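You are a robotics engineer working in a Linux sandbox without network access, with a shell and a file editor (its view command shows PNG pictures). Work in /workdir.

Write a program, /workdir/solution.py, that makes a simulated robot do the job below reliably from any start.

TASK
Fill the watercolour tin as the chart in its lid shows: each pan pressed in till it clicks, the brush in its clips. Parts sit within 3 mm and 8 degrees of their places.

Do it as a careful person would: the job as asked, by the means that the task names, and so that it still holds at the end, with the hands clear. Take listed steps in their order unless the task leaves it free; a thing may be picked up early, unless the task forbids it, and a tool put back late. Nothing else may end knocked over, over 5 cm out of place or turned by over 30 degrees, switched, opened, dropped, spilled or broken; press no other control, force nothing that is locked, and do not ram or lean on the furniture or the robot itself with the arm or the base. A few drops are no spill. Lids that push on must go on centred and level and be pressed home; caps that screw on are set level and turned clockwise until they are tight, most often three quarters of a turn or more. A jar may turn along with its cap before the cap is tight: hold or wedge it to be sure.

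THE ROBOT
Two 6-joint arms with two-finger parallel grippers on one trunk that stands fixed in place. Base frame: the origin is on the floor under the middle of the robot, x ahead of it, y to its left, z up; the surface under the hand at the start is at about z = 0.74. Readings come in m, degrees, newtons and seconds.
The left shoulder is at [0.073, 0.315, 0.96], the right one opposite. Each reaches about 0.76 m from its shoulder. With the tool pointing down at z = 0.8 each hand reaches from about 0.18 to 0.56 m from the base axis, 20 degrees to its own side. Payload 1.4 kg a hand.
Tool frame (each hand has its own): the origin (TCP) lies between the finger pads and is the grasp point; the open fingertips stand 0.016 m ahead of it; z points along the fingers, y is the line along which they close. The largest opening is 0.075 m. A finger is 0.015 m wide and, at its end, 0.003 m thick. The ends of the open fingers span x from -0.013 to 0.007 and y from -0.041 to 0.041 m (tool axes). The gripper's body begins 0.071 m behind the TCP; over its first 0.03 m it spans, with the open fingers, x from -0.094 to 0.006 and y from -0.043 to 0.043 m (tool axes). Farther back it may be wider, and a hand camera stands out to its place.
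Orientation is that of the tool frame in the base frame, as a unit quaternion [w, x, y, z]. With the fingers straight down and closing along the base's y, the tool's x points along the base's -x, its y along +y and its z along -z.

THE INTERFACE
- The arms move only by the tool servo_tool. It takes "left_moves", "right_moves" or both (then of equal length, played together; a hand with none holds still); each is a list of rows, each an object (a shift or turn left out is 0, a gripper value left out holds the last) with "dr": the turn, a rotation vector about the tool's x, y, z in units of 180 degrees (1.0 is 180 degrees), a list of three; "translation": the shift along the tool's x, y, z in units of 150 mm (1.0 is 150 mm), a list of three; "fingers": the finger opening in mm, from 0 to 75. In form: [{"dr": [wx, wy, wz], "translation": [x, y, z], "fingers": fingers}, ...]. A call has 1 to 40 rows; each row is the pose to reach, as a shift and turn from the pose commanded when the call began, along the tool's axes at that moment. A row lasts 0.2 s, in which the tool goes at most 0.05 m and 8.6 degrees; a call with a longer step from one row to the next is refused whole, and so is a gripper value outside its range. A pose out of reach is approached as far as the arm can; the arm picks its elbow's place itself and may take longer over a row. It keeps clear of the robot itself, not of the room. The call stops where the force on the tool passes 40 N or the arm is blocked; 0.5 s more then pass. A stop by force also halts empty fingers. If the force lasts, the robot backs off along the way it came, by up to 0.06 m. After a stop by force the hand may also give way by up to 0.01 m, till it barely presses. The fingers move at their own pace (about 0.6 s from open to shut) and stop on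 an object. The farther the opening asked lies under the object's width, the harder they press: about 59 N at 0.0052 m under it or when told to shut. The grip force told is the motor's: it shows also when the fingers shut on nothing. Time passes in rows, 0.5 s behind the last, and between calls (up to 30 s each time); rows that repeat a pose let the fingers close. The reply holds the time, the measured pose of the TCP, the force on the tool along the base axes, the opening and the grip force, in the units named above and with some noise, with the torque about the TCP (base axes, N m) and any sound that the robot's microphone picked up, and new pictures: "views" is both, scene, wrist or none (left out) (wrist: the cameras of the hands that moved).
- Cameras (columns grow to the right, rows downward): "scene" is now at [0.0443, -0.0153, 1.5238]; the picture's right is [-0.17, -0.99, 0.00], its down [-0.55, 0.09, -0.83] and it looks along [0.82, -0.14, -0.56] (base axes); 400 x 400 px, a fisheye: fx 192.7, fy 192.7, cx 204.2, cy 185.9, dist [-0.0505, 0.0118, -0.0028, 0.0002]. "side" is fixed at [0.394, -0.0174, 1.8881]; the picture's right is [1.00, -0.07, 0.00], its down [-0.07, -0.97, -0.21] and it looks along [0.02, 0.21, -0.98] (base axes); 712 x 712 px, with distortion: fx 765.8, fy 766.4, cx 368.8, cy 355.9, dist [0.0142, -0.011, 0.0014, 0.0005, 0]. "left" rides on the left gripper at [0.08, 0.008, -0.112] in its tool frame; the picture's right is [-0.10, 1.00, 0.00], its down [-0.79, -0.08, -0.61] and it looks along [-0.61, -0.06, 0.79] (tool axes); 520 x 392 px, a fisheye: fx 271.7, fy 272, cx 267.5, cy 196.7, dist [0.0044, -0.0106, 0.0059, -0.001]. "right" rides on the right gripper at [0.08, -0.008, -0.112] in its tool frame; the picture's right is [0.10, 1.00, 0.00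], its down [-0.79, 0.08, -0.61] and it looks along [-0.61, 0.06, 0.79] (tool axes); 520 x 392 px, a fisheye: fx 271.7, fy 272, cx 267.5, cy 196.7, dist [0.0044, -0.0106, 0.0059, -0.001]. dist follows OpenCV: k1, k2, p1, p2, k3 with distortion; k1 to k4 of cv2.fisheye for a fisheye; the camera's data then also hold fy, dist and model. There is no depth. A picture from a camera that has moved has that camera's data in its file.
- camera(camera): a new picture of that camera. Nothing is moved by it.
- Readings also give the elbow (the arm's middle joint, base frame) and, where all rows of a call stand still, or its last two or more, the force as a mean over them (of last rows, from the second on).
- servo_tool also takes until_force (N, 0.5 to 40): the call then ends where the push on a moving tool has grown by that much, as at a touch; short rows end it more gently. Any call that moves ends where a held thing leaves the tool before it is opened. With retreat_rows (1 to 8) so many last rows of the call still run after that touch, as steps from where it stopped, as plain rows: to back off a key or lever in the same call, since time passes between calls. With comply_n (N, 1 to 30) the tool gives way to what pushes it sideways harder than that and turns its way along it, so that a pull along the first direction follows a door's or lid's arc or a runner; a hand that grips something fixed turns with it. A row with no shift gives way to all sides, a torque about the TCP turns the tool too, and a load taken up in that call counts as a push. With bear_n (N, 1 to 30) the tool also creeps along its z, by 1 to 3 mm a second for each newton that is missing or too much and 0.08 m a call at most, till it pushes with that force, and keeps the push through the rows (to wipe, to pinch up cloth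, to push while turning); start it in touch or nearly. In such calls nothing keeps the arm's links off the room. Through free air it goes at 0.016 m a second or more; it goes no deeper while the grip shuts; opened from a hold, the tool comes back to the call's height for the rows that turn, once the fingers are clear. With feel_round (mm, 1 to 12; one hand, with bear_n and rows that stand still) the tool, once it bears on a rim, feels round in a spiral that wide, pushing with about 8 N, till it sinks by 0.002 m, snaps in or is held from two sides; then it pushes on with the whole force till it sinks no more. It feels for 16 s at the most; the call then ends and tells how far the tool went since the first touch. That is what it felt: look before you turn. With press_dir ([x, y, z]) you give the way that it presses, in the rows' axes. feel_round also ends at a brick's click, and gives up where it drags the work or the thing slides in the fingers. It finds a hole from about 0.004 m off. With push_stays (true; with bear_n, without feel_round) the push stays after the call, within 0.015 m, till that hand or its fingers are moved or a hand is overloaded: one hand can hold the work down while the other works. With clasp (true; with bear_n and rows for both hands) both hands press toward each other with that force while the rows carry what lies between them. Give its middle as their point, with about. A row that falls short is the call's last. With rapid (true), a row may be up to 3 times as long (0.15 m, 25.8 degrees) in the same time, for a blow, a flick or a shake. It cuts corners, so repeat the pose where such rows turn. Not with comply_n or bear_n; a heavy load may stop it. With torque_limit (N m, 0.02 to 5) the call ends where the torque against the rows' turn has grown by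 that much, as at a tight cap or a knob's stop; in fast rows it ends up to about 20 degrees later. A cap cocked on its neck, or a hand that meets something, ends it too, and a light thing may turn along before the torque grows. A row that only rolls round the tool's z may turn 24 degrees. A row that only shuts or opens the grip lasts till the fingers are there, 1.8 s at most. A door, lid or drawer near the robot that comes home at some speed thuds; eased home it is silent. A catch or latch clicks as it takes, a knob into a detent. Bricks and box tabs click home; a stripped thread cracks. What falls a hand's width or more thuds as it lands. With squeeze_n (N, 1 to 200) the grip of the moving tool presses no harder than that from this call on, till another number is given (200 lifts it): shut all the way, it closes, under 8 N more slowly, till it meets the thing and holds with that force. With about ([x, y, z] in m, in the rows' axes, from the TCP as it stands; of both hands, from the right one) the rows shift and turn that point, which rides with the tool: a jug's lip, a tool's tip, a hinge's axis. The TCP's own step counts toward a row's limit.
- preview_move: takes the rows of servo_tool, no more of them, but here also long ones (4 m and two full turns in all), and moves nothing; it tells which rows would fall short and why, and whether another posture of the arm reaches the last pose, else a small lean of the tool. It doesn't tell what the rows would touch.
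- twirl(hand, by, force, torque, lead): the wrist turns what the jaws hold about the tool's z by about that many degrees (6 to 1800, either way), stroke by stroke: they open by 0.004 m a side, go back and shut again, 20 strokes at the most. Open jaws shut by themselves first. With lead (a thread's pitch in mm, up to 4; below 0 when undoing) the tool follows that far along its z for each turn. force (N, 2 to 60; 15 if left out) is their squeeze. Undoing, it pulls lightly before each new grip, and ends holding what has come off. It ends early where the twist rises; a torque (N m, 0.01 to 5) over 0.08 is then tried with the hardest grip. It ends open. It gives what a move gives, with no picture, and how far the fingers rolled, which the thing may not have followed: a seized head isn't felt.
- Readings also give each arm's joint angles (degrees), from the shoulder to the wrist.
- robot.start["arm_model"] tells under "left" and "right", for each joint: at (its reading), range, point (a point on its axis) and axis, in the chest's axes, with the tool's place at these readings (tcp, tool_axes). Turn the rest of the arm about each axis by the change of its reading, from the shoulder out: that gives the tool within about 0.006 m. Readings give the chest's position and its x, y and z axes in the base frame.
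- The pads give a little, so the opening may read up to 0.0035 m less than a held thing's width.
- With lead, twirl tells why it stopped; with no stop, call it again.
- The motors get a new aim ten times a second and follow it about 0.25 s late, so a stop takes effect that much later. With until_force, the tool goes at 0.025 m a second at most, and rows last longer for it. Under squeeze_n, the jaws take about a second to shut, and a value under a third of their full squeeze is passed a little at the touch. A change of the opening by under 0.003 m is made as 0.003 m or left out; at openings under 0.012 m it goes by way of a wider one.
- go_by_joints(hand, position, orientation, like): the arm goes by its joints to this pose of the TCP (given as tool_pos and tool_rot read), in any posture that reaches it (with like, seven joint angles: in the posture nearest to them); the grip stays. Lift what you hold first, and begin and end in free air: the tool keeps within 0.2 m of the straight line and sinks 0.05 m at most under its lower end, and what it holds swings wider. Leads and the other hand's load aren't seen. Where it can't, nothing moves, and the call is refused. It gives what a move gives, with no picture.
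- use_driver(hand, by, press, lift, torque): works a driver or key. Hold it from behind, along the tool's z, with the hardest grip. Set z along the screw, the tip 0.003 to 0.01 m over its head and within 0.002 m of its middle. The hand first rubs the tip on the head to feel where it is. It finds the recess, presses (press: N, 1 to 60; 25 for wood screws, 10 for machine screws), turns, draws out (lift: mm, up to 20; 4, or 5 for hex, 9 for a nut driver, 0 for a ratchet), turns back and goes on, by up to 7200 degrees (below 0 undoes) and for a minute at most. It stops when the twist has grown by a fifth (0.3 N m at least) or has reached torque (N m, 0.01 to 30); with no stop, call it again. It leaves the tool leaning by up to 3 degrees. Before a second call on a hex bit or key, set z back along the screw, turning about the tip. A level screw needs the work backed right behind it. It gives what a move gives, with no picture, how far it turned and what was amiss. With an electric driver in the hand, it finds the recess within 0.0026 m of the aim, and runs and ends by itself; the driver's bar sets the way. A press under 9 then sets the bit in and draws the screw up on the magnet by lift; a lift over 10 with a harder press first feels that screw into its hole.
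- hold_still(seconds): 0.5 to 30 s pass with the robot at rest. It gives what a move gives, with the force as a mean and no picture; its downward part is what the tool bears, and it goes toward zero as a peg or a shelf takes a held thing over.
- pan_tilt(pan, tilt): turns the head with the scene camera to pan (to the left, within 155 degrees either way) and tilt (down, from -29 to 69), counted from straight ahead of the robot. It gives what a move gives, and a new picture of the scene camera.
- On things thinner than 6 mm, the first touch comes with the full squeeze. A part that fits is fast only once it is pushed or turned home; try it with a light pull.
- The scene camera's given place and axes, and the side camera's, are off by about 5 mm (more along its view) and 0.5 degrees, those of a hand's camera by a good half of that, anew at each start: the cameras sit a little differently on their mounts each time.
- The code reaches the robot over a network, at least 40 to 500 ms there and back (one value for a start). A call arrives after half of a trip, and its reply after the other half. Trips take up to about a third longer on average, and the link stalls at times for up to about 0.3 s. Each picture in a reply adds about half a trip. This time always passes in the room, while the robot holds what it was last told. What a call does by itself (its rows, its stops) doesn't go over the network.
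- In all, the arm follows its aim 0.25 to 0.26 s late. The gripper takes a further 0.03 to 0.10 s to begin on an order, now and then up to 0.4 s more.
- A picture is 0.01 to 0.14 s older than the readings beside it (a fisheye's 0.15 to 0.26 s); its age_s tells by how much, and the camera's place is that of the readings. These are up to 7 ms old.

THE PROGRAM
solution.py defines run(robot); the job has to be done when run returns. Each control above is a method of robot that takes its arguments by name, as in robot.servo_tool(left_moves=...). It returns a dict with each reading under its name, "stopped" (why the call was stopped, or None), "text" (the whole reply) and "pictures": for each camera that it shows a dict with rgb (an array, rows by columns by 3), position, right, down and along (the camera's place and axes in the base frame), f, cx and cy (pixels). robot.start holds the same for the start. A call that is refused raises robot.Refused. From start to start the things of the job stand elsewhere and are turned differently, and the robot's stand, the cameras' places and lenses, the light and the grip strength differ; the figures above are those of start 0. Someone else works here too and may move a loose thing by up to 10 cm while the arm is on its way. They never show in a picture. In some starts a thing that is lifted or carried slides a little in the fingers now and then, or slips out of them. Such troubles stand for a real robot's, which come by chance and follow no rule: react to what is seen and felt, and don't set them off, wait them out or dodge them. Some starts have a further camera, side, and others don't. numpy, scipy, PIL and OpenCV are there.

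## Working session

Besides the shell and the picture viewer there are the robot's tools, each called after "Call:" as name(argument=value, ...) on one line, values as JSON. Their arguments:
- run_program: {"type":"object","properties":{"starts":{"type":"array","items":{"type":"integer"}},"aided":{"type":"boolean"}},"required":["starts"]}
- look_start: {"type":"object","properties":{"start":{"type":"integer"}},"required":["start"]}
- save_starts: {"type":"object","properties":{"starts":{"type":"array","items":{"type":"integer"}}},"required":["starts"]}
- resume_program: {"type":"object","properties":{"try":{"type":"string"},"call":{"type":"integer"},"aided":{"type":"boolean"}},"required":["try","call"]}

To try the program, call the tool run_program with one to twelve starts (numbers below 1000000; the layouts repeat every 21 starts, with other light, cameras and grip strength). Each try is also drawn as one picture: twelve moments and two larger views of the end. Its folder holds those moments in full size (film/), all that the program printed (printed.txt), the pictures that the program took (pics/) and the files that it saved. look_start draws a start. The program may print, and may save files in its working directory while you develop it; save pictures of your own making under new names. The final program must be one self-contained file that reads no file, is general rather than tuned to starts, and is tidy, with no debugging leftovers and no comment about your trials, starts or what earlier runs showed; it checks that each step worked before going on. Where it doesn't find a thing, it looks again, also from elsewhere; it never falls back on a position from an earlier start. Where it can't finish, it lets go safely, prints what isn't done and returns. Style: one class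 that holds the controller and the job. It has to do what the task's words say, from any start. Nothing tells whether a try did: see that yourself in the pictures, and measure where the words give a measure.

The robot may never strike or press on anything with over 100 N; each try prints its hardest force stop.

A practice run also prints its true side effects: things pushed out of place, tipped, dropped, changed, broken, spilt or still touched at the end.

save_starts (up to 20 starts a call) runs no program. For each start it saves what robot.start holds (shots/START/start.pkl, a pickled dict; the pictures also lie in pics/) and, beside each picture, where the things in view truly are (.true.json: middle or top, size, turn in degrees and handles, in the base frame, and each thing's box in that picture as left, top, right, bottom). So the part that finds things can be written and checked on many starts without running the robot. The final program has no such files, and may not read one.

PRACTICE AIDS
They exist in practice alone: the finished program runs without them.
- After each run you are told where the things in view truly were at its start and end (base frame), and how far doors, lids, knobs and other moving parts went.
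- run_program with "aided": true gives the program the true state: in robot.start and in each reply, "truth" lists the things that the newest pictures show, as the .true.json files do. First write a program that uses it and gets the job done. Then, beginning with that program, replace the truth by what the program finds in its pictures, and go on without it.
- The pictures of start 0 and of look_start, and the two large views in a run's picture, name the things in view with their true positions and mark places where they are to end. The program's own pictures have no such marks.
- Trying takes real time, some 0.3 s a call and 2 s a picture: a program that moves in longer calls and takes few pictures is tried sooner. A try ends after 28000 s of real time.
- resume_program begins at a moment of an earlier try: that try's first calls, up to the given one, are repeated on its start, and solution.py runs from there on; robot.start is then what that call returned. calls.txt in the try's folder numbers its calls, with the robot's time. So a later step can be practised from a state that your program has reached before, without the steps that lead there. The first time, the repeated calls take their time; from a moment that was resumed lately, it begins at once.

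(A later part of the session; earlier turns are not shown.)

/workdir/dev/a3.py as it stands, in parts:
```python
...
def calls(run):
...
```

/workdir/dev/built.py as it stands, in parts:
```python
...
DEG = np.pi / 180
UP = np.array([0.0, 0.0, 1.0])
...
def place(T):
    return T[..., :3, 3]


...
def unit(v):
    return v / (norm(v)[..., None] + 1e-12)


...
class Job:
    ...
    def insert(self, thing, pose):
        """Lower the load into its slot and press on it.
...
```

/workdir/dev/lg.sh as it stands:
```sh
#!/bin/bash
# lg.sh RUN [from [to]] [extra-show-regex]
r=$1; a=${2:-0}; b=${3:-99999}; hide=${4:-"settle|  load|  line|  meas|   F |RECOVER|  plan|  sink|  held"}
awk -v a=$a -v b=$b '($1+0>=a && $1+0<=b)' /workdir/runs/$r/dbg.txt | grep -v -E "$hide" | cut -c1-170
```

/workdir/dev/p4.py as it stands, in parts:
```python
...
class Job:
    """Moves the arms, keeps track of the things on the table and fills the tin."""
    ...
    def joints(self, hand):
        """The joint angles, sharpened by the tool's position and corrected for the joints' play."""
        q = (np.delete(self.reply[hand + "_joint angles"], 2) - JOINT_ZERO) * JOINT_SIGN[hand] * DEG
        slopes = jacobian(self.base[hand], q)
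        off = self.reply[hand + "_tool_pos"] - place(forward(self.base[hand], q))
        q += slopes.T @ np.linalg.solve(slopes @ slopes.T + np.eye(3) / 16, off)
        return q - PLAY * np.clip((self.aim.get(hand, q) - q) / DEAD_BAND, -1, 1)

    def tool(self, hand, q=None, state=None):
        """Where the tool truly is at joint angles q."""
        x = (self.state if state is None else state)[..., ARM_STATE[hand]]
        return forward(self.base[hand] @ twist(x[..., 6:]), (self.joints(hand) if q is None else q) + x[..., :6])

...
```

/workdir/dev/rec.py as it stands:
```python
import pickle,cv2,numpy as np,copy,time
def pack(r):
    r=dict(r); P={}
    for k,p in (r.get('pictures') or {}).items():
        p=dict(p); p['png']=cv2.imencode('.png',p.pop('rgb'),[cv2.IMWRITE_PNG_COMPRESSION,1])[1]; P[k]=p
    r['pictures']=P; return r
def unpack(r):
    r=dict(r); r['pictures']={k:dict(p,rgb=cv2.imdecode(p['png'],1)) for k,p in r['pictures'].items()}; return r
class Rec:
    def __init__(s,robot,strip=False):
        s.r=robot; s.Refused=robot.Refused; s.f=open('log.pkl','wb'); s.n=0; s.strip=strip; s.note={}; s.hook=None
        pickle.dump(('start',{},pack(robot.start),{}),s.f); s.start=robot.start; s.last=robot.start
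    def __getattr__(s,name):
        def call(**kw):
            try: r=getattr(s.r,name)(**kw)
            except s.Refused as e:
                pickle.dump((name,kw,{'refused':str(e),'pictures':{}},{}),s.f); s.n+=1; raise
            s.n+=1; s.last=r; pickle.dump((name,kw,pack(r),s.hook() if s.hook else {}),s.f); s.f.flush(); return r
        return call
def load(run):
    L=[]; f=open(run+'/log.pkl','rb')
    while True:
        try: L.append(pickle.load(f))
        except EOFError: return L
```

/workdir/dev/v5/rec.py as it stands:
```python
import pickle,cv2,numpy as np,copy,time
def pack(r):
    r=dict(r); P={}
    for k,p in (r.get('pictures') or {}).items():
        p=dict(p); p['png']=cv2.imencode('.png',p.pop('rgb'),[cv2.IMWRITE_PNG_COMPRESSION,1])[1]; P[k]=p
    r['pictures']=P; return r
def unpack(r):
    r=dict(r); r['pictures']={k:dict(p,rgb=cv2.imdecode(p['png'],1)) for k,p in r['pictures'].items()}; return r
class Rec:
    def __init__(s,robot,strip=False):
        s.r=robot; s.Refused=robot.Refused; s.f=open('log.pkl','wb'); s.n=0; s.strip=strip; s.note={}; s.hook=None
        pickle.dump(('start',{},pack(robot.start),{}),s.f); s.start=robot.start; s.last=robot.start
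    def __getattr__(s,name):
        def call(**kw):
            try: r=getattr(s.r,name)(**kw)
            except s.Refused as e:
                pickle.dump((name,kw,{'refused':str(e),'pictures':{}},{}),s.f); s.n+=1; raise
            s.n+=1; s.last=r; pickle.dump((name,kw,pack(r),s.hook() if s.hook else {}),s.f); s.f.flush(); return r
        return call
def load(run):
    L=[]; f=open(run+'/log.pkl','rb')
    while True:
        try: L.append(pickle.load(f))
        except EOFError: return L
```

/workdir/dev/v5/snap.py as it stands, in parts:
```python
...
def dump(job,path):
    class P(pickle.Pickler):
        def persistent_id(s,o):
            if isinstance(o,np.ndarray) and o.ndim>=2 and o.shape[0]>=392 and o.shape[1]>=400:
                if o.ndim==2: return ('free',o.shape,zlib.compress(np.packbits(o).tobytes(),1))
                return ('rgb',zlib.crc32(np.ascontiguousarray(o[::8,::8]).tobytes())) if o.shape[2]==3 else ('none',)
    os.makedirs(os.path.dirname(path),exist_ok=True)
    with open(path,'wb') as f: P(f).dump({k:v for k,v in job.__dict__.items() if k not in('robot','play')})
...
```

View /workdir/dev/m1.png

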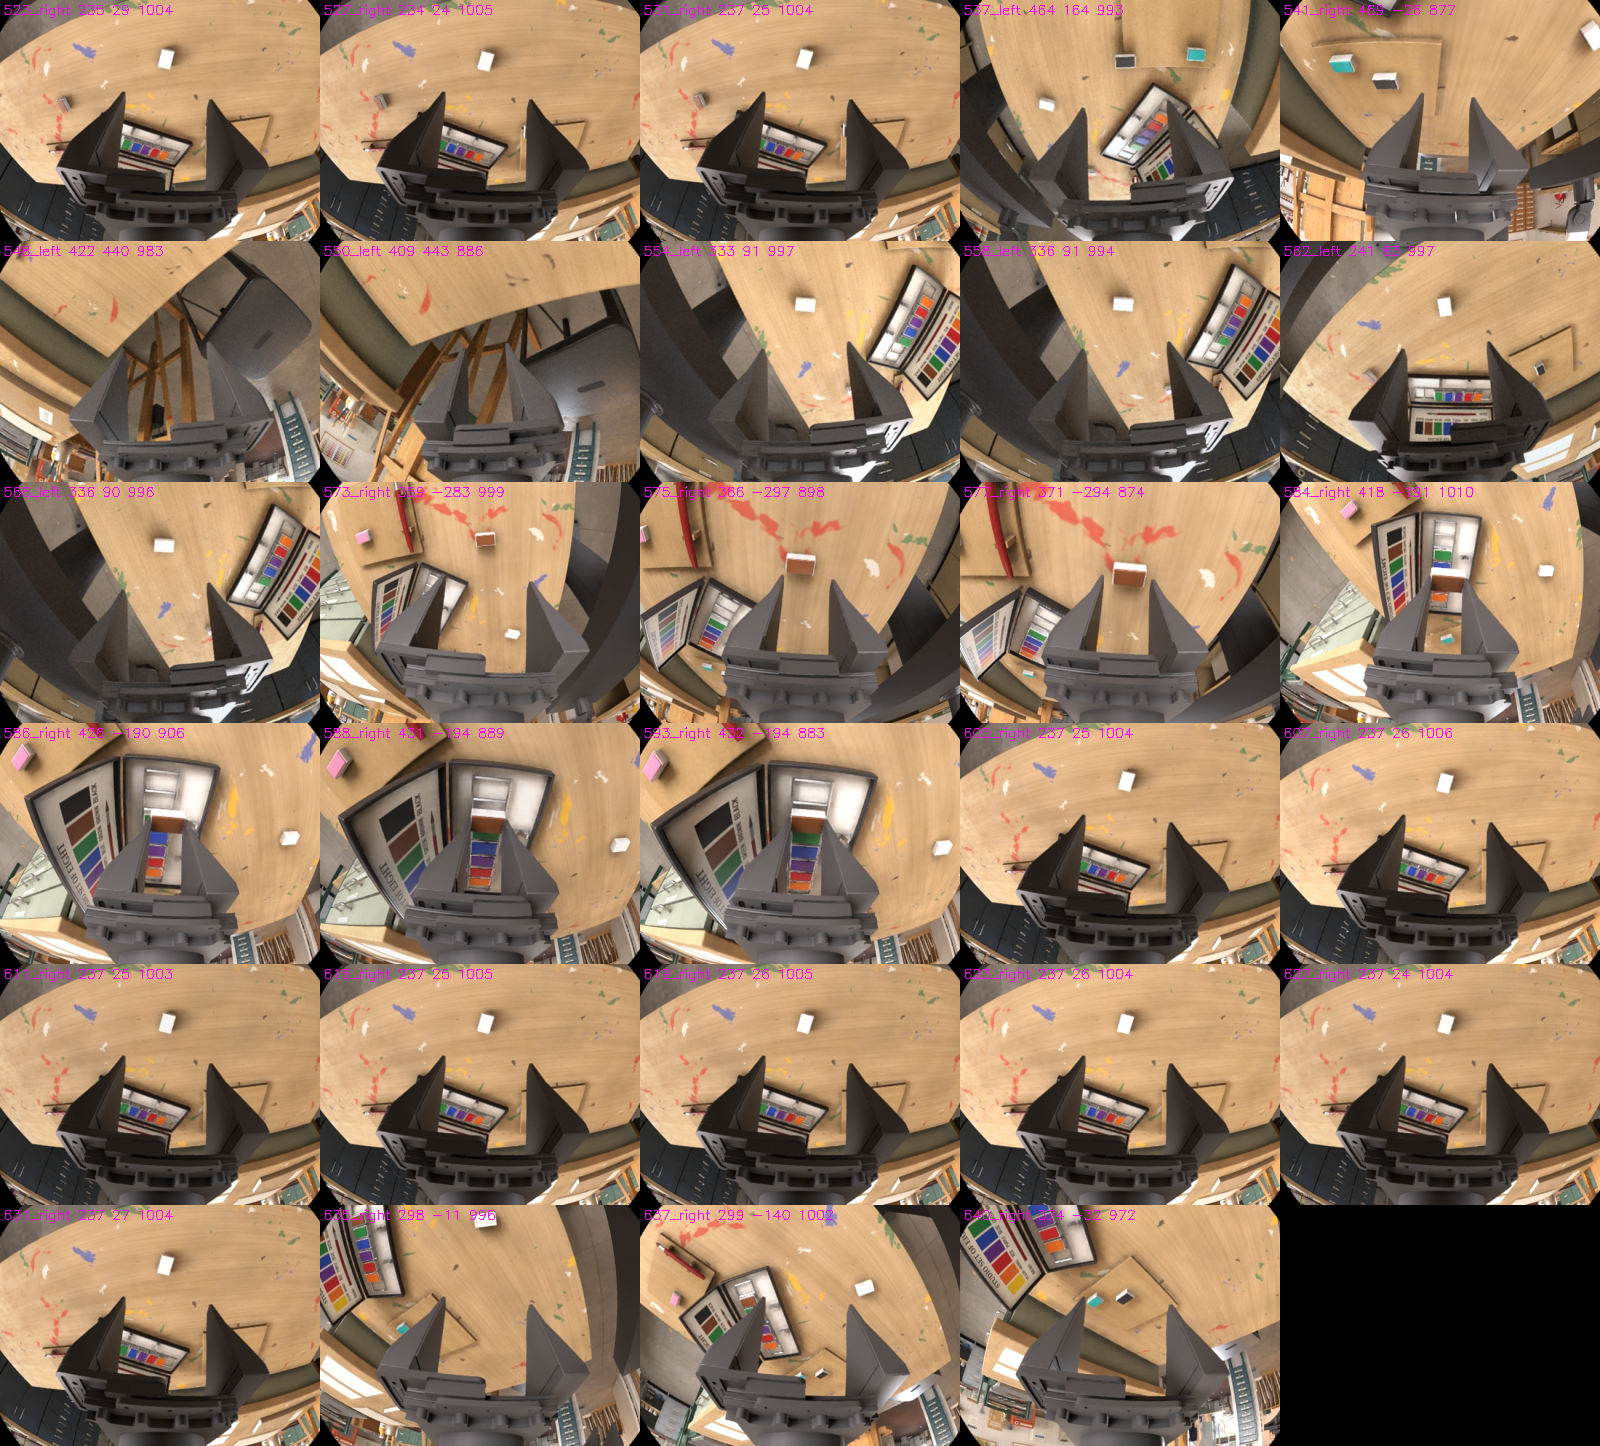

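```bash
cd /workdir; python - <<'E'
import sys; sys.path.insert(0,'dev')
import rec,glob,os
run='runs/034_start57'
L=rec.load(run); print(len(L), sum(1 for _ in open(run+'/calls.txt')))
ns=[n for n,e in enumerate(L) if e[2]['pictures']]
fs=sorted({int(os.path.basename(f).split('_')[0]) for f in glob.glob(run+'/pics/*.png')})
print(list(zip(ns,fs))[25:60])
C=open(run+'/calls.txt').read().split('\n')
for n in range(88,112): print(n,L[n][2]['time'],L[n][3]['tag'],len(list(L[n][1].values())[0]),L[n][2].get('heard'),'|',C[n-1])
import collections
cnt=collections.Counter()
for r in glob.glob('runs/03[24]_start*'):
    for l in open(r+'/dbg.txt'):
        if 'heard' in l: cnt[l.split('heard')[1].strip()]+=1
print(cnt)
E
```

```text
529 528
[(60, 84), (62, 86), (65, 90), (70, 96), (72, 99), (75, 102), (84, 114), (88, 119), (96, 128), (98, 130), (100, 133), (102, 135), (108, 142), (110, 144), (113, 148), (120, 156), (138, 176), (140, 179), (143, 182), (145, 184), (148, 188), (150, 190), (158, 199), (160, 201), (162, 203), (165, 207), (175, 218), (177, 220), (179, 222), (187, 231), (189, 233), (191, 235), (193, 238), (204, 249), (206, 252)]
88 269.6 deliver 1 None | 88 269.6 s servo_tool
89 274.5 deliver 10 None | 89 274.5 s servo_tool
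90 279.6 deliver 21 None | 90 279.6 s servo_tool
91 283.4 deliver 14 None | 91 283.4 s servo_tool
92 285.3 deliver 5 None | 92 285.3 s servo_tool
93 286.6 deliver 1 None | 93 286.6 s servo_tool
94 288.8 deliver 6 None | 94 288.8 s servo_tool
95 291.7 deliver 10 None | 95 291.7 s servo_tool
96 292.9 deliver 1 None | 96 292.9 s servo_tool
97 296.5 handle 6 None | 97 296.5 s servo_tool
98 297.6 handle 1 None | 98 297.6 s servo_tool
99 302.6 fetch 11 None | 99 302.6 s servo_tool
100 303.7 fetch 1 None | 100 303.7 s servo_tool
101 309.5 fetch 21 None | 101 309.5 s servo_tool
102 310.6 fetch 1 None | 102 310.6 s servo_tool
103 314.9 fetch 13 None | 103 314.9 s servo_tool
104 318.0 fetch 11 None | 104 318.0 s servo_tool
105 319.4 fetch 1 None | 105 319.4 s servo_tool
106 321.5 deliver 6 None | 106 321.5 s servo_tool
107 326.5 deliver 20 None | 107 326.5 s servo_tool
108 327.6 deliver 1 None | 108 327.6 s servo_tool
109 331.1 deliver 10 None | 109 331.1 s servo_tool
110 332.3 deliver 1 None | 110 332.3 s servo_tool
111 337.1 deliver 16 None | 111 337.1 s servo_tool
Counter({'snap': 180, 'pop': 4, 'thud': 1})
```

```bash
cd /workdir; python - <<'E'
import numpy as np
for run,a,b in (('035_start109',335,500),('035_start101',355,430)):
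    C=[l.split() for l in open(f'runs/{run}/calls.txt')]
    t=[float(c[1]) for c in C]
    print(run,' '.join(f'{i+1}:{t[i]-t[i-1]:.1f}'+('G' if C[i][3][0]=='g' else '') for i in range(a,b)))
E
```

```text
035_start109 336:3.2 337:0.9 338:3.6 339:3.5 340:2.6 341:2.0 342:1.6 343:1.9 344:4.6 345:0.8 346:2.8 347:0.9 348:3.9 349:3.5 350:0.8 351:3.6 352:3.4 353:3.4 354:3.7 355:3.4 356:3.4 357:3.5 358:3.4 359:0.8 360:4.2 361:3.5 362:3.2 363:3.5 364:3.4 365:3.5 366:3.4 367:3.4 368:1.7 369:1.6 370:1.6 371:1.7 372:1.8 373:1.6 374:0.9 375:4.0 376:3.3 377:3.2 378:3.2 379:3.3 380:3.2 381:3.5 382:3.6 383:0.8 384:4.3 385:3.2 386:3.4 387:3.6 388:3.4 389:3.6 390:3.5 391:3.4 392:1.7 393:1.6 394:1.6 395:1.9 396:1.5 397:0.8 398:4.2 399:3.7 400:3.7 401:3.4 402:3.4 403:3.5 404:3.3 405:4.6 406:0.9 407:3.8 408:3.3 409:3.5 410:3.2 411:3.7 412:3.2 413:3.2 414:3.4 415:1.6 416:1.6 417:1.7 418:1.8 419:1.0 420:1.9 421:2.6 422:0.9 423:3.5 424:0.9 425:3.8 426:3.3 427:0.8 428:3.6 429:3.7 430:2.6 431:1.6 432:1.7 433:1.6 434:1.6 435:1.9 436:1.9 437:2.6 438:0.8 439:2.2 440:0.9 441:4.0 442:0.9 443:4.3 444:3.2 445:0.9 446:3.6 447:1.6 448:1.7 449:3.6 450:3.3 451:3.4 452:3.3 453:3.6 454:3.4 455:3.4 456:3.5 457:2.4 458:1.5 459:2.7 460:4.8 461:0.8 462:7.4 463:2.6 464:4.9 465:4.8 466:4.9 467:4.8 468:4.8 469:5.1 470:4.8 471:4.8 472:3.5 473:3.5 474:3.4 475:3.4 476:3.5 477:1.0 478:1.8 479:2.7 480:0.8 481:10.9 482:0.8G 483:4.7 484:0.8 485:4.3 486:0.8 487:4.6 488:0.8 489:3.7 490:3.2 491:2.1 492:1.8 493:1.1 494:1.8 495:3.6 496:0.9 497:4.5 498:0.8 499:5.6 500:1.1
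035_start101 356:1.0 357:5.1 358:3.1 359:3.5 360:3.2 361:0.9 362:3.6 363:3.5 364:3.7 365:3.1 366:3.3 367:3.4 368:3.7 369:3.1 370:3.3 371:1.7 372:1.7 373:1.8 374:1.7 375:1.7 376:1.7 377:1.9 378:1.2 379:1.9 380:3.1 381:1.0 382:4.1 383:3.2 384:0.9 385:3.5 386:3.5 387:3.2 388:2.1 389:1.7 390:1.7 391:1.7 392:1.8 393:1.9 394:1.9 395:2.7 396:0.9 397:5.6 398:0.9G 399:4.9 400:0.9 401:4.7 402:0.9 403:4.6 404:0.8 405:4.5 406:3.3 407:2.7 408:1.9 409:1.8 410:1.6 411:2.8 412:2.7 413:0.9 414:25.8 415:2.8 416:4.7 417:4.1 418:3.9 419:4.1 420:4.7 421:4.0 422:4.1 423:3.5 424:3.5 425:3.5 426:3.6 427:3.5 428:3.5 429:1.1 430:1.9
```

```bash
cd /workdir; cp solution.py dev/v6/solution_035.py; cat > solution.py <<'E'
def run(robot):
    r=robot.start
    print(r['time'],r.get('heard'),r['right_joint angles'],r['right_finger_gap'],r['right_contact_force'],r['left_joint angles'],r['left_finger_gap'])
    r=robot.camera(camera='right')
    for t in r['truth']:
        if 'board' not in t['name']: print(t['name'],t['centre'],t.get('yaw'),t.get('tilt'))
E
```

```text
(no output)
```

Call:
resume_program(try="035_start109", call=438, aided=true)

```text
start 109: the program ran to its end; ended at 1139 s after 1 calls; force stops 0; side effects: none; picture: runs/036_start109/film.png
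truly, at the start (base frame, m): watercolour tin middle [0.521, -0.017, 0.746], turned 82.0 degrees; travel brush middle [0.426, -0.22, 0.762], turned -90.0 degrees; gamboge pan middle [0.477, 0.189, 0.754], turned 119.0 degrees; cadmium pan middle [0.471, -0.207, 0.754], turned -22.0 degrees; crimson pan middle [0.525, 0.2, 0.754], turned -90.0 degrees; mauve pan middle [0.57, -0.231, 0.751], turned -146.0 degrees; cobalt pan middle [0.459, 0.122, 0.753], turned 178.0 degrees; viridian pan middle [0.561, 0.267, 0.754], turned 126.0 degrees; umber pan middle [0.497, -0.26, 0.754], turned -23.0 degrees; lampblack pan middle [0.427, 0.236, 0.754], turned -76.0 degrees; brush board middle [0.488, -0.22, 0.751], turned -90.0 degrees; rose pan middle [0.518, -0.201, 0.754], turned -90.0 degrees; pan board middle [0.488, 0.2, 0.744], turned -90.0 degrees
truly, at the end (base frame, m): watercolour tin middle [0.517, -0.02, 0.746], turned 82.0 degrees; travel brush middle [0.426, -0.22, 0.762], turned -90.0 degrees; gamboge pan middle [0.499, -0.096, 0.751], turned 83.0 degrees; cadmium pan middle [0.502, -0.074, 0.751], turned 83.0 degrees; crimson pan middle [0.505, -0.052, 0.751], turned -97.0 degrees; mauve pan middle [0.508, -0.03, 0.751], turned -98.0 degrees; cobalt pan middle [0.511, -0.008, 0.751], turned 82.0 degrees; viridian pan middle [0.561, 0.267, 0.754], turned 126.0 degrees; umber pan middle [0.517, 0.035, 0.751], turned 82.0 degrees; lampblack pan middle [0.427, 0.236, 0.754], turned -76.0 degrees; watercolour tin lid middle [0.447, -0.011, 0.795], turned to 112.0 degrees (shut 0.0, open 112.0); turquoise pan middle [0.525, 0.15, 0.754], turned -90.0 degrees; rose pan middle [0.518, -0.201, 0.754], turned -90.0 degrees; brush board middle [0.488, -0.22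, 0.751], turned -90.0 degrees; pan board middle [0.488, 0.2, 0.744], turned -90.0 degrees; etching paper middle [0.77, 0.14, 0.85], its own corners [[0.695, 0.045, 0.85], [0.845, 0.045, 0.85], [0.845, 0.235, 0.85], [0.695, 0.235, 0.85]], 100% lying open
truly, parts that move: watercolour tin lid turns from 0 (shut) to 112 (open) degrees: 112 at the start, 111.9 to 112 on the way, 112 at the end
1139.1 None [38.3, 53.7, 0.0, 45.7, 67.1, 93.8, -42.0] 0.0748 [-5.9, -5.1, -1.7] [-43.0, 3.1, 0.0, 103.0, 73.6, 89.1, -1.3] 0.075
watercolour tin [0.517, -0.02, 0.746] 82.0 0
travel brush [0.426, -0.22, 0.762] -90.0 2
gamboge pan [0.499, -0.096, 0.751] 83.0 0
cadmium pan [0.502, -0.074, 0.751] 83.0 0
crimson pan [0.505, -0.052, 0.751] -97.0 0
mauve pan [0.508, -0.03, 0.751] -98.0 0
cobalt pan [0.511, -0.008, 0.751] 82.0 0
viridian pan [0.561, 0.267, 0.754] 126.0 0
umber pan [0.517, 0.035, 0.751] 82.0 0
lampblack pan [0.427, 0.236, 0.754] -76.0 0
watercolour tin lid [0.447, -0.011, 0.795] None None
turquoise pan [0.525, 0.15, 0.754] -90.0 0
rose pan [0.518, -0.201, 0.754] -90.0 0
etching paper [0.77, 0.14, 0.85] None None
```

Call:
resume_program(try="035_start109", call=367, aided=true)

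```text
start 109: the program ran to its end; ended at 956 s after 1 calls; force stops 0; side effects: wc pan blue is still touched; picture: runs/037_start109/film.png
truly, at the start (base frame, m): watercolour tin middle [0.521, -0.017, 0.746], turned 82.0 degrees; travel brush middle [0.426, -0.22, 0.762], turned -90.0 degrees; gamboge pan middle [0.477, 0.189, 0.754], turned 119.0 degrees; cadmium pan middle [0.471, -0.207, 0.754], turned -22.0 degrees; crimson pan middle [0.525, 0.2, 0.754], turned -90.0 degrees; mauve pan middle [0.57, -0.231, 0.751], turned -146.0 degrees; cobalt pan middle [0.459, 0.122, 0.753], turned 178.0 degrees; viridian pan middle [0.561, 0.267, 0.754], turned 126.0 degrees; umber pan middle [0.497, -0.26, 0.754], turned -23.0 degrees; lampblack pan middle [0.427, 0.236, 0.754], turned -76.0 degrees; brush board middle [0.488, -0.22, 0.751], turned -90.0 degrees; rose pan middle [0.518, -0.201, 0.754], turned -90.0 degrees; pan board middle [0.488, 0.2, 0.744], turned -90.0 degrees
truly, at the end (base frame, m): watercolour tin middle [0.516, -0.018, 0.749], turned 82.0 degrees; travel brush middle [0.426, -0.22, 0.762], turned -90.0 degrees; gamboge pan middle [0.498, -0.093, 0.753], turned 83.0 degrees; cadmium pan middle [0.501, -0.071, 0.753], turned 83.0 degrees; crimson pan middle [0.503, -0.049, 0.753], turned -97.0 degrees; mauve pan middle [0.506, -0.028, 0.754], turned -98.0 degrees; cobalt pan middle [0.509, -0.006, 0.754], turned 82.0 degrees; viridian pan middle [0.561, 0.267, 0.754], turned 126.0 degrees; umber pan middle [0.515, 0.038, 0.754], turned 82.0 degrees; lampblack pan middle [0.427, 0.236, 0.754], turned -76.0 degrees; watercolour tin lid middle [0.446, -0.009, 0.798], turned to 112.0 degrees (shut 0.0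, open 112.0); turquoise pan middle [0.525, 0.15, 0.754], turned -90.0 degrees; rose pan middle [0.518, -0.201, 0.754], turned -90.0 degrees; pan board middle [0.488, 0.2, 0.744], turned -90.0 degrees; brush board middle [0.488, -0.22, 0.751], turned -90.0 degrees; etching paper middle [0.77, 0.14, 0.85], its own corners [[0.695, 0.045, 0.85], [0.845, 0.045, 0.85], [0.845, 0.235, 0.85], [0.695, 0.235, 0.85]], 100% lying open
truly, parts that move: watercolour tin lid turns from 0 (shut) to 112 (open) degrees: 112 at the start, 111.9 to 112 on the way, 112 at the end
955.6 None [34.4, 73.5, 0.0, 33.8, 61.9, 81.0, -46.8] 0.0288 [-1.1, -0.6, -5.3] [-43.0, 3.6, 0.0, 102.9, 73.2, 89.5, -1.0] 0.075
watercolour tin [0.516, -0.018, 0.749] 82.0 1
travel brush [0.426, -0.22, 0.762] -90.0 2
gamboge pan [0.498, -0.093, 0.753] 83.0 1
cadmium pan [0.501, -0.071, 0.753] 83.0 1
crimson pan [0.503, -0.049, 0.753] -97.0 1
mauve pan [0.506, -0.028, 0.754] -98.0 1
cobalt pan [0.509, -0.006, 0.754] 82.0 1
viridian pan [0.561, 0.267, 0.754] 126.0 0
umber pan [0.515, 0.038, 0.754] 82.0 1
lampblack pan [0.427, 0.236, 0.754] -76.0 0
watercolour tin lid [0.446, -0.009, 0.798] None None
turquoise pan [0.525, 0.15, 0.754] -90.0 0
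rose pan [0.518, -0.201, 0.754] -90.0 0
etching paper [0.77, 0.14, 0.85] None None
```

```bash
cd /workdir/dev; cp v6/solution_035.py ../solution.py; cat f5.py; ./lg.sh 034_start57 0 9999 "settle|  load|  meas|   F |RECOVER|  held" | grep -n -B12 -A3 "failed" | head -120
```

```text
import sys,snap,dbg,p4,rec
from p4 import *
np.set_printoptions(precision=1,suppress=True,linewidth=220)
run='/workdir/runs/'+sys.argv[1]; L=rec.load(run); j=dbg.Dbg(snap.Replay(run))
for n in range(int(sys.argv[2]),int(sys.argv[3])):
    e=L[n]; x=e[3]; j.reply=rec.unpack(e[2]); j.hand=h=x['hand']; j.aim=x['qc']; j.state=x['state']; T={t['name']:t for t in e[2].get('truth',[])}
    t=T.get(dbg.PN[x['slot']]); q=j.joints(h)
    print(n,np.array(j.reply[h+'_joint angles']),'aim-q',(j.aim[h]-q)/DEG,'F',np.array(j.reply[h+'_contact_force']),'pos',np.array(j.reply[h+'_tool_pos'])*1e3,'' if not t or x['held'] is None else (np.array(t['centre'])-place(j.tool(h)@x['held']))*1e3)
5- 48 left [ 0.3  1.1 -0.2  4.5 -1.1  1.   0.3 -0.7  0.  18.4  2.6  0.3]
6- 48 right [-0.2  0.5 -0.2 -1.8  0.  -1.9 -0.3 -0.5 -0.  -9.  -0.9  1.3]
7- 48 pur4:32(466,-105) bro2:10(549,-157) yel3:0(578,-110) pin3:19(519,-84) yel3:24(565,350) gre3:24(512,360) tur4:32(540,252) red3:24(491,305) blu2:16(406,233) bla3:19(465
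8- 48 HANDLE gamboge pan t=139 err [ 3.1  2.7 -0.4] tilt 0/0
9- 50   plan left final 8.0 pitch 25 w 30 up 1.00 [-30.  71. -49. -48.  13.  28.]
10- 53   line 8 n1 [-1.8 -0.9] z 7.4 [ 0.2 -0.3 -0.2]
11- 55   line 4 n1 [0.7 0.3] z 6.4 [0.2 0.8 0. ]
12- 56   sink n1 [1.6 0.9 1.7] 
13- 57   plan left final 5.7 pitch 25 w 30 up 1.00 [-30.  71. -50. -48.  13.  28.]
14- 60   plan left final 7.2 pitch 25 w 30 up 1.00 [-29.  74. -56. -44.  13.  28.]
15- 64   line 16 n2 [-0.9  0.9] z 18.6 [-0.2  0.5 -0.1]
16- 65   tin moved [ 5.4 -3.6  0. ]
17: 65 A step failed: the place has gone out of reach
18- 67   plan left stop 14.1 pitch 25 w 30 up 1.00 [-50.  30.  28. -83. -15. -39.]
19- 70   tin moved [-10.1   4.8   0. ]
20- 70   plan left final 5.6 pitch 25 w 30 up 1.00 [-30.  71. -50. -48.  13.  28.]
21- 74   line 16 n2 [-0.7 -1.1] z 13.9 [ 1.  -0.4 -0. ]
22- 75   tin moved [ 5.2 -2.6  0. ]
23- 83   line 8 n8 [ 1.9 -0.7] z -3.1 [ 0.6 -0.6  0.2]
24- 84   tin moved [ 5.  -1.9  0. ]
25: 84 A step failed: the tin has moved
26- 86   plan left stop 14.3 pitch 5 w 30 up 0.94 [-42.  33.  22. -63.  -3. -49.]
27- 88   tin moved [-10.9   5.7   0. ]
28- 88   plan left stop 12.6 pitch 5 w 30 up 0.94 [-35.  28.  31. -66.  -4. -56.]
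--
36-103   line 4 n1 [0.2 0.2] z 4.4 [-1.4  0.3 -0.3]
37-104   sink n1 [ 0.8 -0.9  0.8] 
38-105   plan left final 5.7 pitch 25 w 30 up 1.00 [-30.  71. -50. -47.  13.  28.]
39-108   plan left final 6.8 pitch 25 w 30 up 1.00 [-30.  74. -56. -44.  13.  28.]
40-112   line 16 n2 [ 0.6 -1.1] z 15.2 [0.2 1.4 0. ]
41-119   line 8 n6 [ 0.8 -1. ] z 6.9 [-0.6  0.5  0.2]
42-120   no tin False
43-128   line 8 n8 [ 0.8 -1.5] z 10.7 [-0.9  0.6 -0. ]
44-129   sink n1 [ 5.6 -3.8  1. ] true [ 0.2 -0.8  1. ] yaw 0 tilt 1
45-131    heard snap
46-133   DONE gamboge pan true [ 0.2 -0.8  0. ] yaw 0 tilt 0
47-133 HANDLE crimson pan t=411 err [ 3.6  3.2 -0.1] tilt 0/0
48:134 A step failed: the arm fell short of its pose
49-136 HANDLE crimson pan t=416 err [ 3.6  3.2 -0.1] tilt 0/0
50-138   plan left final 4.4 pitch 20 w 30 up 1.00 [-31.  65. -39. -48.  11.  31.]
51-140   plan left stop 8.6 pitch -14 w 19 up 1.00 [-51.  38.  20. -58.  14. -70.]
--
110-279   sink n1 [1.  0.4 0.6] 
111-280   plan right stop 20.3 pitch -22 w 12 up 0.00 [ 64.  55. -11. -42. -21.  88.]
112-283   no tin False
113-283   plan right stop 20.3 pitch -22 w 12 up 0.00 [ 64.  55. -11. -42. -21.  88.]
114-292   line 8 n8 [ 0.4 -3.9] z 14.5 [-0.   0.7 -0.9]
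115-297   sink n5 [ 6.1 -1.2 15.2] true [211.3 -26.7   6. ] yaw -33 tilt 89
116-301   gone orange [353.1  48.8 765.2]
117-301   stock [416.6   0.3 997.5] ['yel(363,36)']
118-301   review err [ 0.9 -1.2  0.4] tilt 90/90 False
119-301   left cadmium pan true [202.9 -14.2  -2. ] yaw 76 tilt 90
120-301 HANDLE cadmium pan t=888 err [ 0.9 -1.2  0.4] tilt 90/90
121-303   plan left stop 14.1 pitch -34 w 30 up 0.82 [  8.  34.  44. -77. -32.  79.]
122:307 A step failed: the thing is not where it was
123-309 HANDLE mauve pan t=914 err [ 0.  -1.8 -0.1] tilt 0/0
124-313   plan right stop 10.0 pitch -0 w 19 up 1.00 [ 55.  45.   3. -46.   1.  67.]
125-318   line 11 n3 [1.4 2.2] z 12.8 [-0.1  1.8  0.1]
```

```bash
cd /workdir/dev; cat > g1.py <<'E'
import sys,snap,dbg,p4,rec,glob,pickle
from p4 import *
rows=[]
for run in sorted(glob.glob('/workdir/runs/03[024]_start*')):
    try: L=rec.load(run)
    except Exception as e: continue
    class R: start=rec.unpack(L[0][2])
    j=Job(R)
    fin=L[-1][3]['state']
    for n,e in enumerate(L[1:],1):
        x=e[3]
        if not e[2]['pictures'] or not x or x['held'] is None or x['slot']==8: continue
        j.reply=e[2]; j.hand=h=x['hand']; j.aim=x['qc']; j.state=fin; T={t['name']:t for t in e[2].get('truth',[])}
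        t=T.get(dbg.PN[x['slot']])
        if not t: continue
        q=j.joints(h); P=place(j.tool(h)@x['held']); d=np.array(t['centre'])-P
        u=unit((P-place(j.base[h]))*(1,1,0))
        rows.append((run[-11:]+h,n,q/DEG,np.array([d@u,d@np.cross(UP,u),d[2]])*1e3,P[2],(j.aim[h]-q)/DEG,np.array(e[2][h+'_contact_force'])))
pickle.dump(rows,open('g1.pkl','wb'))
E
OPENBLAS_NUM_THREADS=1 python g1.py; cat > g2.py <<'E'
import pickle,numpy as np,collections
np.set_printoptions(precision=1,suppress=True,linewidth=200)
rows=pickle.load(open('g1.pkl','rb')); by=collections.defaultdict(list)
for r in rows: by[r[0]].append(r)
out=[]
for k,v in by.items():
    ref=[r[3] for r in v if r[2][2]>-35]
    if len(ref)<4: continue
    m=np.median(ref,0)
    out+=[(k,r[1],r[2],r[3]-m,r[4],r[5],r[6]) for r in v]
for a in range(-65,60,10):
    s=np.array([r[3] for r in out if a<=r[2][2]<a+10])
    if len(s): print(a,len(s),np.median(s,0),np.percentile(np.abs(s),90,axis=0))
for r in sorted(out,key=lambda r:r[2][2])[:60]: print(r[0],r[1],r[2],r[3],'%.0f'%(r[4]*1e3),r[5][1:4],r[6])
E
python g2.py
```

```text
Traceback (most recent call last):
  File "/workdir/dev/g1.py", line 16, in <module>
    q=j.joints(h); P=place(j.tool(h)@x['held']); d=np.array(t['centre'])-P
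  File "/workdir/dev/p4.py", line 96, in joints
    q = (np.delete(self.reply[hand + "_joint angles"], 2) - JOINT_ZERO) * JOINT_SIGN[hand] * DEG
                              ~~~~~^~~~~~~~~~~~~~~~~
TypeError: unsupported operand type(s) for +: 'NoneType' and 'str'
Traceback (most recent call last):
  File "/workdir/dev/g2.py", line 3, in <module>
    rows=pickle.load(open('g1.pkl','rb')); by=collections.defaultdict(list)
                     ~~~~^^^^^^^^^^^^^^^
FileNotFoundError: [Errno 2] No such file or directory: 'g1.pkl'
```

```bash
cd /workdir/dev; sed -i "s/or x\['slot'\]==8:/or x['slot']==8 or x['hand'] is None:/" g1.py; OPENBLAS_NUM_THREADS=1 python g1.py; python g2.py
```

```text
-65 72 [-1.7 -0.  -0.2] [12.3  4.   3. ]
-55 186 [-2.1  0.1  0.2] [ 81.8 216.3  69.9]
-45 262 [-0.5 -0.  -0.1] [2.2 1.6 2. ]
-35 159 [ 0.   0.1 -0.2] [1.5 1.4 1.2]
-25 204 [ 0.  -0.1  0. ] [1.8 1.6 1.4]
-15 82 [0.3 0.  0. ] [1.2 1.3 1.2]
-5 92 [-0.1 -0.1  0.1] [1.3 1.4 1.3]
5 57 [-0.1  0.2  0. ] [2.8 2.5 3.5]
15 46 [-0.   0.1 -1. ] [ 82.4 212.   67.3]
25 4 [-38.1 106.1  33.1] [ 80.2 215.6  68. ]
034_start57left 120 [-30.1  78.1 -65.4 -38.2  14.2  28.3] [-11.7  -1.6  -1.1] 757 [-0.1  1.4 -1.4] [ 3.3 -1.6  3.2]
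034_start57left 84 [-29.3  77.5 -63.7 -40.8  12.6  28.3] [-12.5  -4.1   0.2] 755 [-0.2 -0.3  0.1] [ 5.1 -3.8  2.7]
034_start57left 369 [-31.3  76.3 -63.4 -25.8   7.3  32.3] [-9.9 -1.  -1.8] 757 [-1.2 -0.6  0.1] [ 5.9 -3.4 -1.1]
034_start57left 65 [-29.8  75.3 -62.2 -39.7  13.7  27.8] [-9.7 -2.3 -0.9] 767 [-1.  -1.  -0.1] [ 6.2 -2.6 -1. ]
034_start58left 205 [-14.6  61.5 -61.6  -6.3  -0.9  28. ] [-1.  -1.   1.5] 887 [-0.5  3.4 -1. ] [-2.7  0.8 -0.5]
034_start67right 334 [ 35.   75.6 -60.4 -25.1   6.8  46.1] [-0.7 -0.6 -0. ] 755 [-0.7  0.5 -0.9] [4.8 4.  2. ]
030_start26left 529 [-31.5  72.3 -60.  -19.1   1.3  29.9] [-3.  -0.4 -2.1] 787 [ 1.7 -0.5 -1.1] [-2.4  2.   1.1]
030_start23left 61 [-32.6  60.6 -60.  -17.6  -1.8  25. ] [-3.2  0.7 -3. ] 883 [-0.1  1.8 -0.6] [-6.9  3.4 -1.2]
032_start18right 155 [ 27.7  74.2 -59.7 -28.9  -9.6 -37.9] [-2.8  0.4 -2.3] 766 [-2.   0.9 -0.8] [ 5.8  3.4 -0.9]
034_start49left 230 [-23.1  72.7 -59.3 -33.2  14.8  29.2] [-2.1 -0.4  0.3] 784 [ 2.  -1.8 -0.5] [-2.7  1.5  1.3]
034_start67right 325 [ 34.6  72.4 -59.2 -23.7   7.9  46.2] [0.2 0.1 0.5] 779 [ 0.2  0.8 -2.4] [-5.4 -2.5 -0.4]
032_start16left 117 [-15.   60.4 -59.2  -7.6  -0.4  28.7] [-1.5 -0.6  1.5] 886 [1.1 0.1 0.7] [-7.5  2.2 -1.9]
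/032_start8left 66 [-51.6  73.1 -59.  -26.3 -16.2 -53.8] [ 0.7 -1.  -2.1] 771 [-0.6 -0.8 -0.3] [-2.7  3.4 -1.3]
034_start57left 355 [-31.1  70.6 -58.5 -25.8   6.4  32.1] [-5.2 -0.7  0.2] 786 [ 1.1  0.4 -1.7] [-3.2  2.8  1. ]
032_start18right 220 [ 29.   59.8 -58.5  -7.    0.4 -46.3] [-2.2  2.  -1.9] 887 [ 1.5 -0.4  0.8] [-3.9 -1.7 -0.9]
032_start18right 158 [ 27.7  74.2 -58.3 -30.5  -9.9 -37.8] [-2.8  0.5 -1.9] 759 [-1.6 -0.9 -0.2] [ 6.1  4.3 -1.2]
034_start65right 93 [ 29.9  59.7 -58.3  -9.1   2.3 -44.3] [-2.2  1.4  1.1] 888 [1.  0.2 0.9] [-2.2 -1.6 -0.8]
034_start57left 75 [-29.3  73.7 -58.2 -41.8  12.2  28.1] [-7.4 -3.4 -0.9] 763 [-1.6 -0.7 -0.2] [ 6.6 -4.9 -1.2]
034_start65right 165 [ 37.4  59.5 -57.9  -9.3   3.3   0.3] [-0.4 -0.7  0. ] 883 [ 1.2 -0.2  0.9] [-4.6 -4.6 -1.3]
034_start66left 78 [-35.2  59.5 -57.8 -12.   -0.  -51.4] [-2.2  1.1  0.4] 891 [1.  0.6 1.1] [ 0.2 -0.5  2.4]
034_start57left 360 [-31.2  72.6 -57.8 -28.7   6.9  32.1] [-5.9 -1.4 -1. ] 765 [-1.3 -0.7 -0.1] [ 6.9 -3.5 -0.7]
034_start49left 368 [-23.3  71.1 -57.8 -28.9  12.   30.2] [-1.2 -0.5  0.8] 788 [ 1.6 -0.2 -1.3] [-2.6  1.1  1.1]
034_start49left 370 [-23.4  73.6 -57.8 -31.1  12.8  29.7] [-1.3  0.1  0.2] 766 [ 0.7 -0.2 -0.6] [ 0.2 -0.3  0.8]
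032_start18left 75 [-35.6  59.3 -57.8 -18.2  -1.4  21.4] [-3.5  0.1  1.9] 886 [ 1.8 -1.2 -0.7] [-2.5  2.6 -1.3]
030_start34left 469 [ -35.8   71.1  -57.6  -13.6   -1.7 -101.5] [-80.1 213.6  69.4] 785 [ 0.9  0.5 -2. ] [-3.2  2.1  0. ]
034_start70left 320 [-22.7  74.8 -57.6 -36.7  14.6  29.2] [ 0.9 -0.5 -0.3] 759 [-1.2 -0.  -1.2] [ 1.5 -0.3 -1.3]
032_start18right 149 [ 28.1  70.3 -57.6 -28.  -10.2 -38.7] [-1.8 -0.8 -0.3] 791 [ 2.5 -1.4 -0.3] [-1.3 -0.6  1.3]
034_start57left 187 [-30.8  58.9 -57.5 -12.    0.6  30.6] [-3.  -1.2 -1.1] 885 [ 1.5 -0.8  0.9] [-6.7  3.7 -3. ]
034_start49left 234 [-23.2  73.6 -57.4 -36.6  15.9  28.9] [-2.7 -0.7  0. ] 770 [-0.6 -2.2  0.2] [ 5.6 -2.8 -1. ]
034_start70left 473 [-23.2  74.1 -57.4 -31.7  13.   31. ] [ 0.8 -0.6 -0.3] 760 [ 0.7 -0.7 -0.7] [-0.6  0.3  0.7]
034_start70left 465 [-23.1  71.2 -57.3 -28.8  12.3  30.8] [ 1.5  0.2 -0.4] 785 [ 1.7 -0.9 -1.2] [-2.5  1.7  0.7]
034_start70left 313 [-23.   71.4 -57.3 -33.9  14.9  29.6] [0.9 0.4 0. ] 788 [ 1.4  0.2 -1.8] [-3.4  1.2  1. ]
034_start49left 372 [-23.4  74.  -57.2 -32.   13.1  29.7] [-1.   0.2 -0. ] 760 [ 1.1 -0.8 -0.5] [ 2.2 -0.9  0.6]
034_start70left 233 [-21.8  59.  -57.2 -12.4   1.3  28.6] [ 1.8  3.2 -1.3] 889 [ 2.3 -1.8  1.9] [-4.6  2.6 -1.5]
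034_start70left 469 [-23.2  73.1 -57.2 -31.3  13.2  30.9] [ 0.7  0.1 -0.4] 768 [ 0.8 -0.7 -0.8] [1.1 0.  0.6]
030_start36left 292 [-29.1  59.  -57.1 -15.1   0.7  28.6] [-2.8 -0.3 -0.1] 882 [ 0.3  1.  -0. ] [-5.9  2.7 -1.3]
/032_start8left 115 [-51.7  73.3 -57.1 -28.6 -16.3 -53.7] [ 0.7 -0.9 -1.9] 761 [-1.3 -0.2 -0.2] [ 1.4 -1.6 -0.9]
034_start70left 316 [-23.1  73.9 -57.1 -36.3  15.7  29.2] [ 0.6  1.  -0.8] 765 [-1.8 -0.  -0.6] [ 0.2  0.8 -1.8]
030_start32left 143 [-27.9  59.4 -57.1  -6.9  -0.1  15.9] [ 1.2  0.1 -0.2] 885 [ 1.5 -0.8  1.2] [-3.9  2.8 -0.7]
034_start49left 239 [-23.3  74.5 -57.1 -37.6  15.9  28.9] [-2.   0.3 -0. ] 760 [ 0.9 -1.1 -0.4] [ 0.   0.6 -0.3]
030_start25right 76 [ 33.3  59.1 -57.1  -9.4  -2.4  46.7] [ 1.3  1.1 -0.3] 885 [ 1.8 -1.2  1.3] [-6.8 -4.6 -1.8]
030_start23left 345 [-36.3  59.3 -56.9  -7.7  -1.9  27.5] [-0.5  2.2 -2.6] 882 [ 1.6 -1.8  1.5] [-5.6  4.6 -1.2]
030_start34left 390 [ -35.4   73.3  -56.8  -18.     4.  -102.6] [-80.1 213.9  69.5] 767 [ 0.5 -0.2 -1. ] [-0.8  0.8 -0.6]
030_start23right 182 [ 37.6  58.9 -56.8  -9.3   3.1   0.1] [-1.   0.6  0.5] 882 [ 1.3 -0.5  0.8] [-6.  -5.3 -1.9]
034_start65left 303 [-36.   72.7 -56.7 -39.7   6.7  23.3] [-4.  -0.7  0.1] 769 [-1.  -0.   0.2] [-3.1  2.7 -0.7]
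030_start32left 367 [-26.   59.1 -56.6 -12.7  -0.2  15.5] [-0.2  0.8 -1.1] 885 [ 1.6 -1.2  1.1] [-7.6  2.1 -1.1]
032_start16left 293 [-12.6  58.9 -56.6 -14.6  -0.8  25.9] [-2.7 -0.1  1.3] 887 [ 0.3  1.7 -0.1] [-5.3  2.  -0.7]
032_start19right 229 [ 33.   70.5 -56.6 -30.1   0.3  -4.5] [-0.2  0.2  0.1] 787 [ 2.3 -1.6 -1.1] [-5.6 -3.1  1. ]
030_start34left 385 [ -34.7   70.8  -56.5  -15.9    4.1 -102.6] [-80.2 213.5  69.7] 787 [ 2.  -1.  -1.2] [-4.9  4.2  0.9]
/032_start8left 107 [-51.6  72.6 -56.4 -28.5 -17.6 -53.7] [ 0.7 -0.2 -2. ] 765 [-2.7 -0.3  1.4] [ 2.8 -3.4 -2.6]
030_start36right 427 [ 36.7  58.5 -56.4 -10.    1.2 -29.3] [ 0.4  0.1 -0.3] 886 [ 2.1 -1.5  1.8] [-3.4 -2.5 -0.3]
032_start19right 238 [ 33.1  73.5 -56.4 -33.4   0.3  -4.4] [-1.5  0.4  0.3] 759 [-1.2 -0.6 -0.5] [-3.4 -2.1 -1.8]
034_start65left 318 [-35.8  72.5 -56.4 -37.5   6.4  23.1] [-4.2 -3.2 -1.3] 767 [-2.5  0.8  0.7] [ 4.6 -3.1 -1. ]
/032_start8left 62 [-51.7  70.8 -56.3 -25.3 -16.4 -54.2] [ 1.4 -0.4 -1.6] 780 [ 1.  -0.5 -2.1] [-5.5  4.7  0.7]
032_start19right 233 [ 33.   72.9 -56.3 -32.7   0.3  -4.5] [-0.8 -0.4  0.6] 765 [ 0.8 -0.7 -0.6] [-5.8 -3.9  1.4]
034_start57right 452 [ 36.8  58.7 -56.2 -10.    1.4 -28.1] [-0.7 -0.3  0.7] 884 [ 1.7 -1.2  1.5] [-4.8 -3.1 -1.5]
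034_start57left 353 [-28.8  58.5 -56.2 -15.4   0.5  29.7] [-4.  -3.1 -0.7] 882 [ 1.4 -1.2  1.1] [-7.2  2.6 -1.1]
030_start32left 194 [-27.1  58.9 -56.2  -9.7  -0.1  16.1] [ 0.8 -0.  -1.6] 883 [ 1.5 -1.   0.8] [-7.5  4.  -1.9]
034_start65left 294 [-35.9  72.3 -56.1 -37.3   6.5  23.3] [-3.5 -1.  -1.1] 768 [-3.1  2.3 -0.5] [ 2.8 -2.2 -1.4]
032_start18left 83 [-38.9  73.  -56.1 -35.9   9.3  24.3] [-3.  -0.8  1.3] 760 [-1.4 -0.1 -0.8] [ 2.3 -3.7 -0.9]
```

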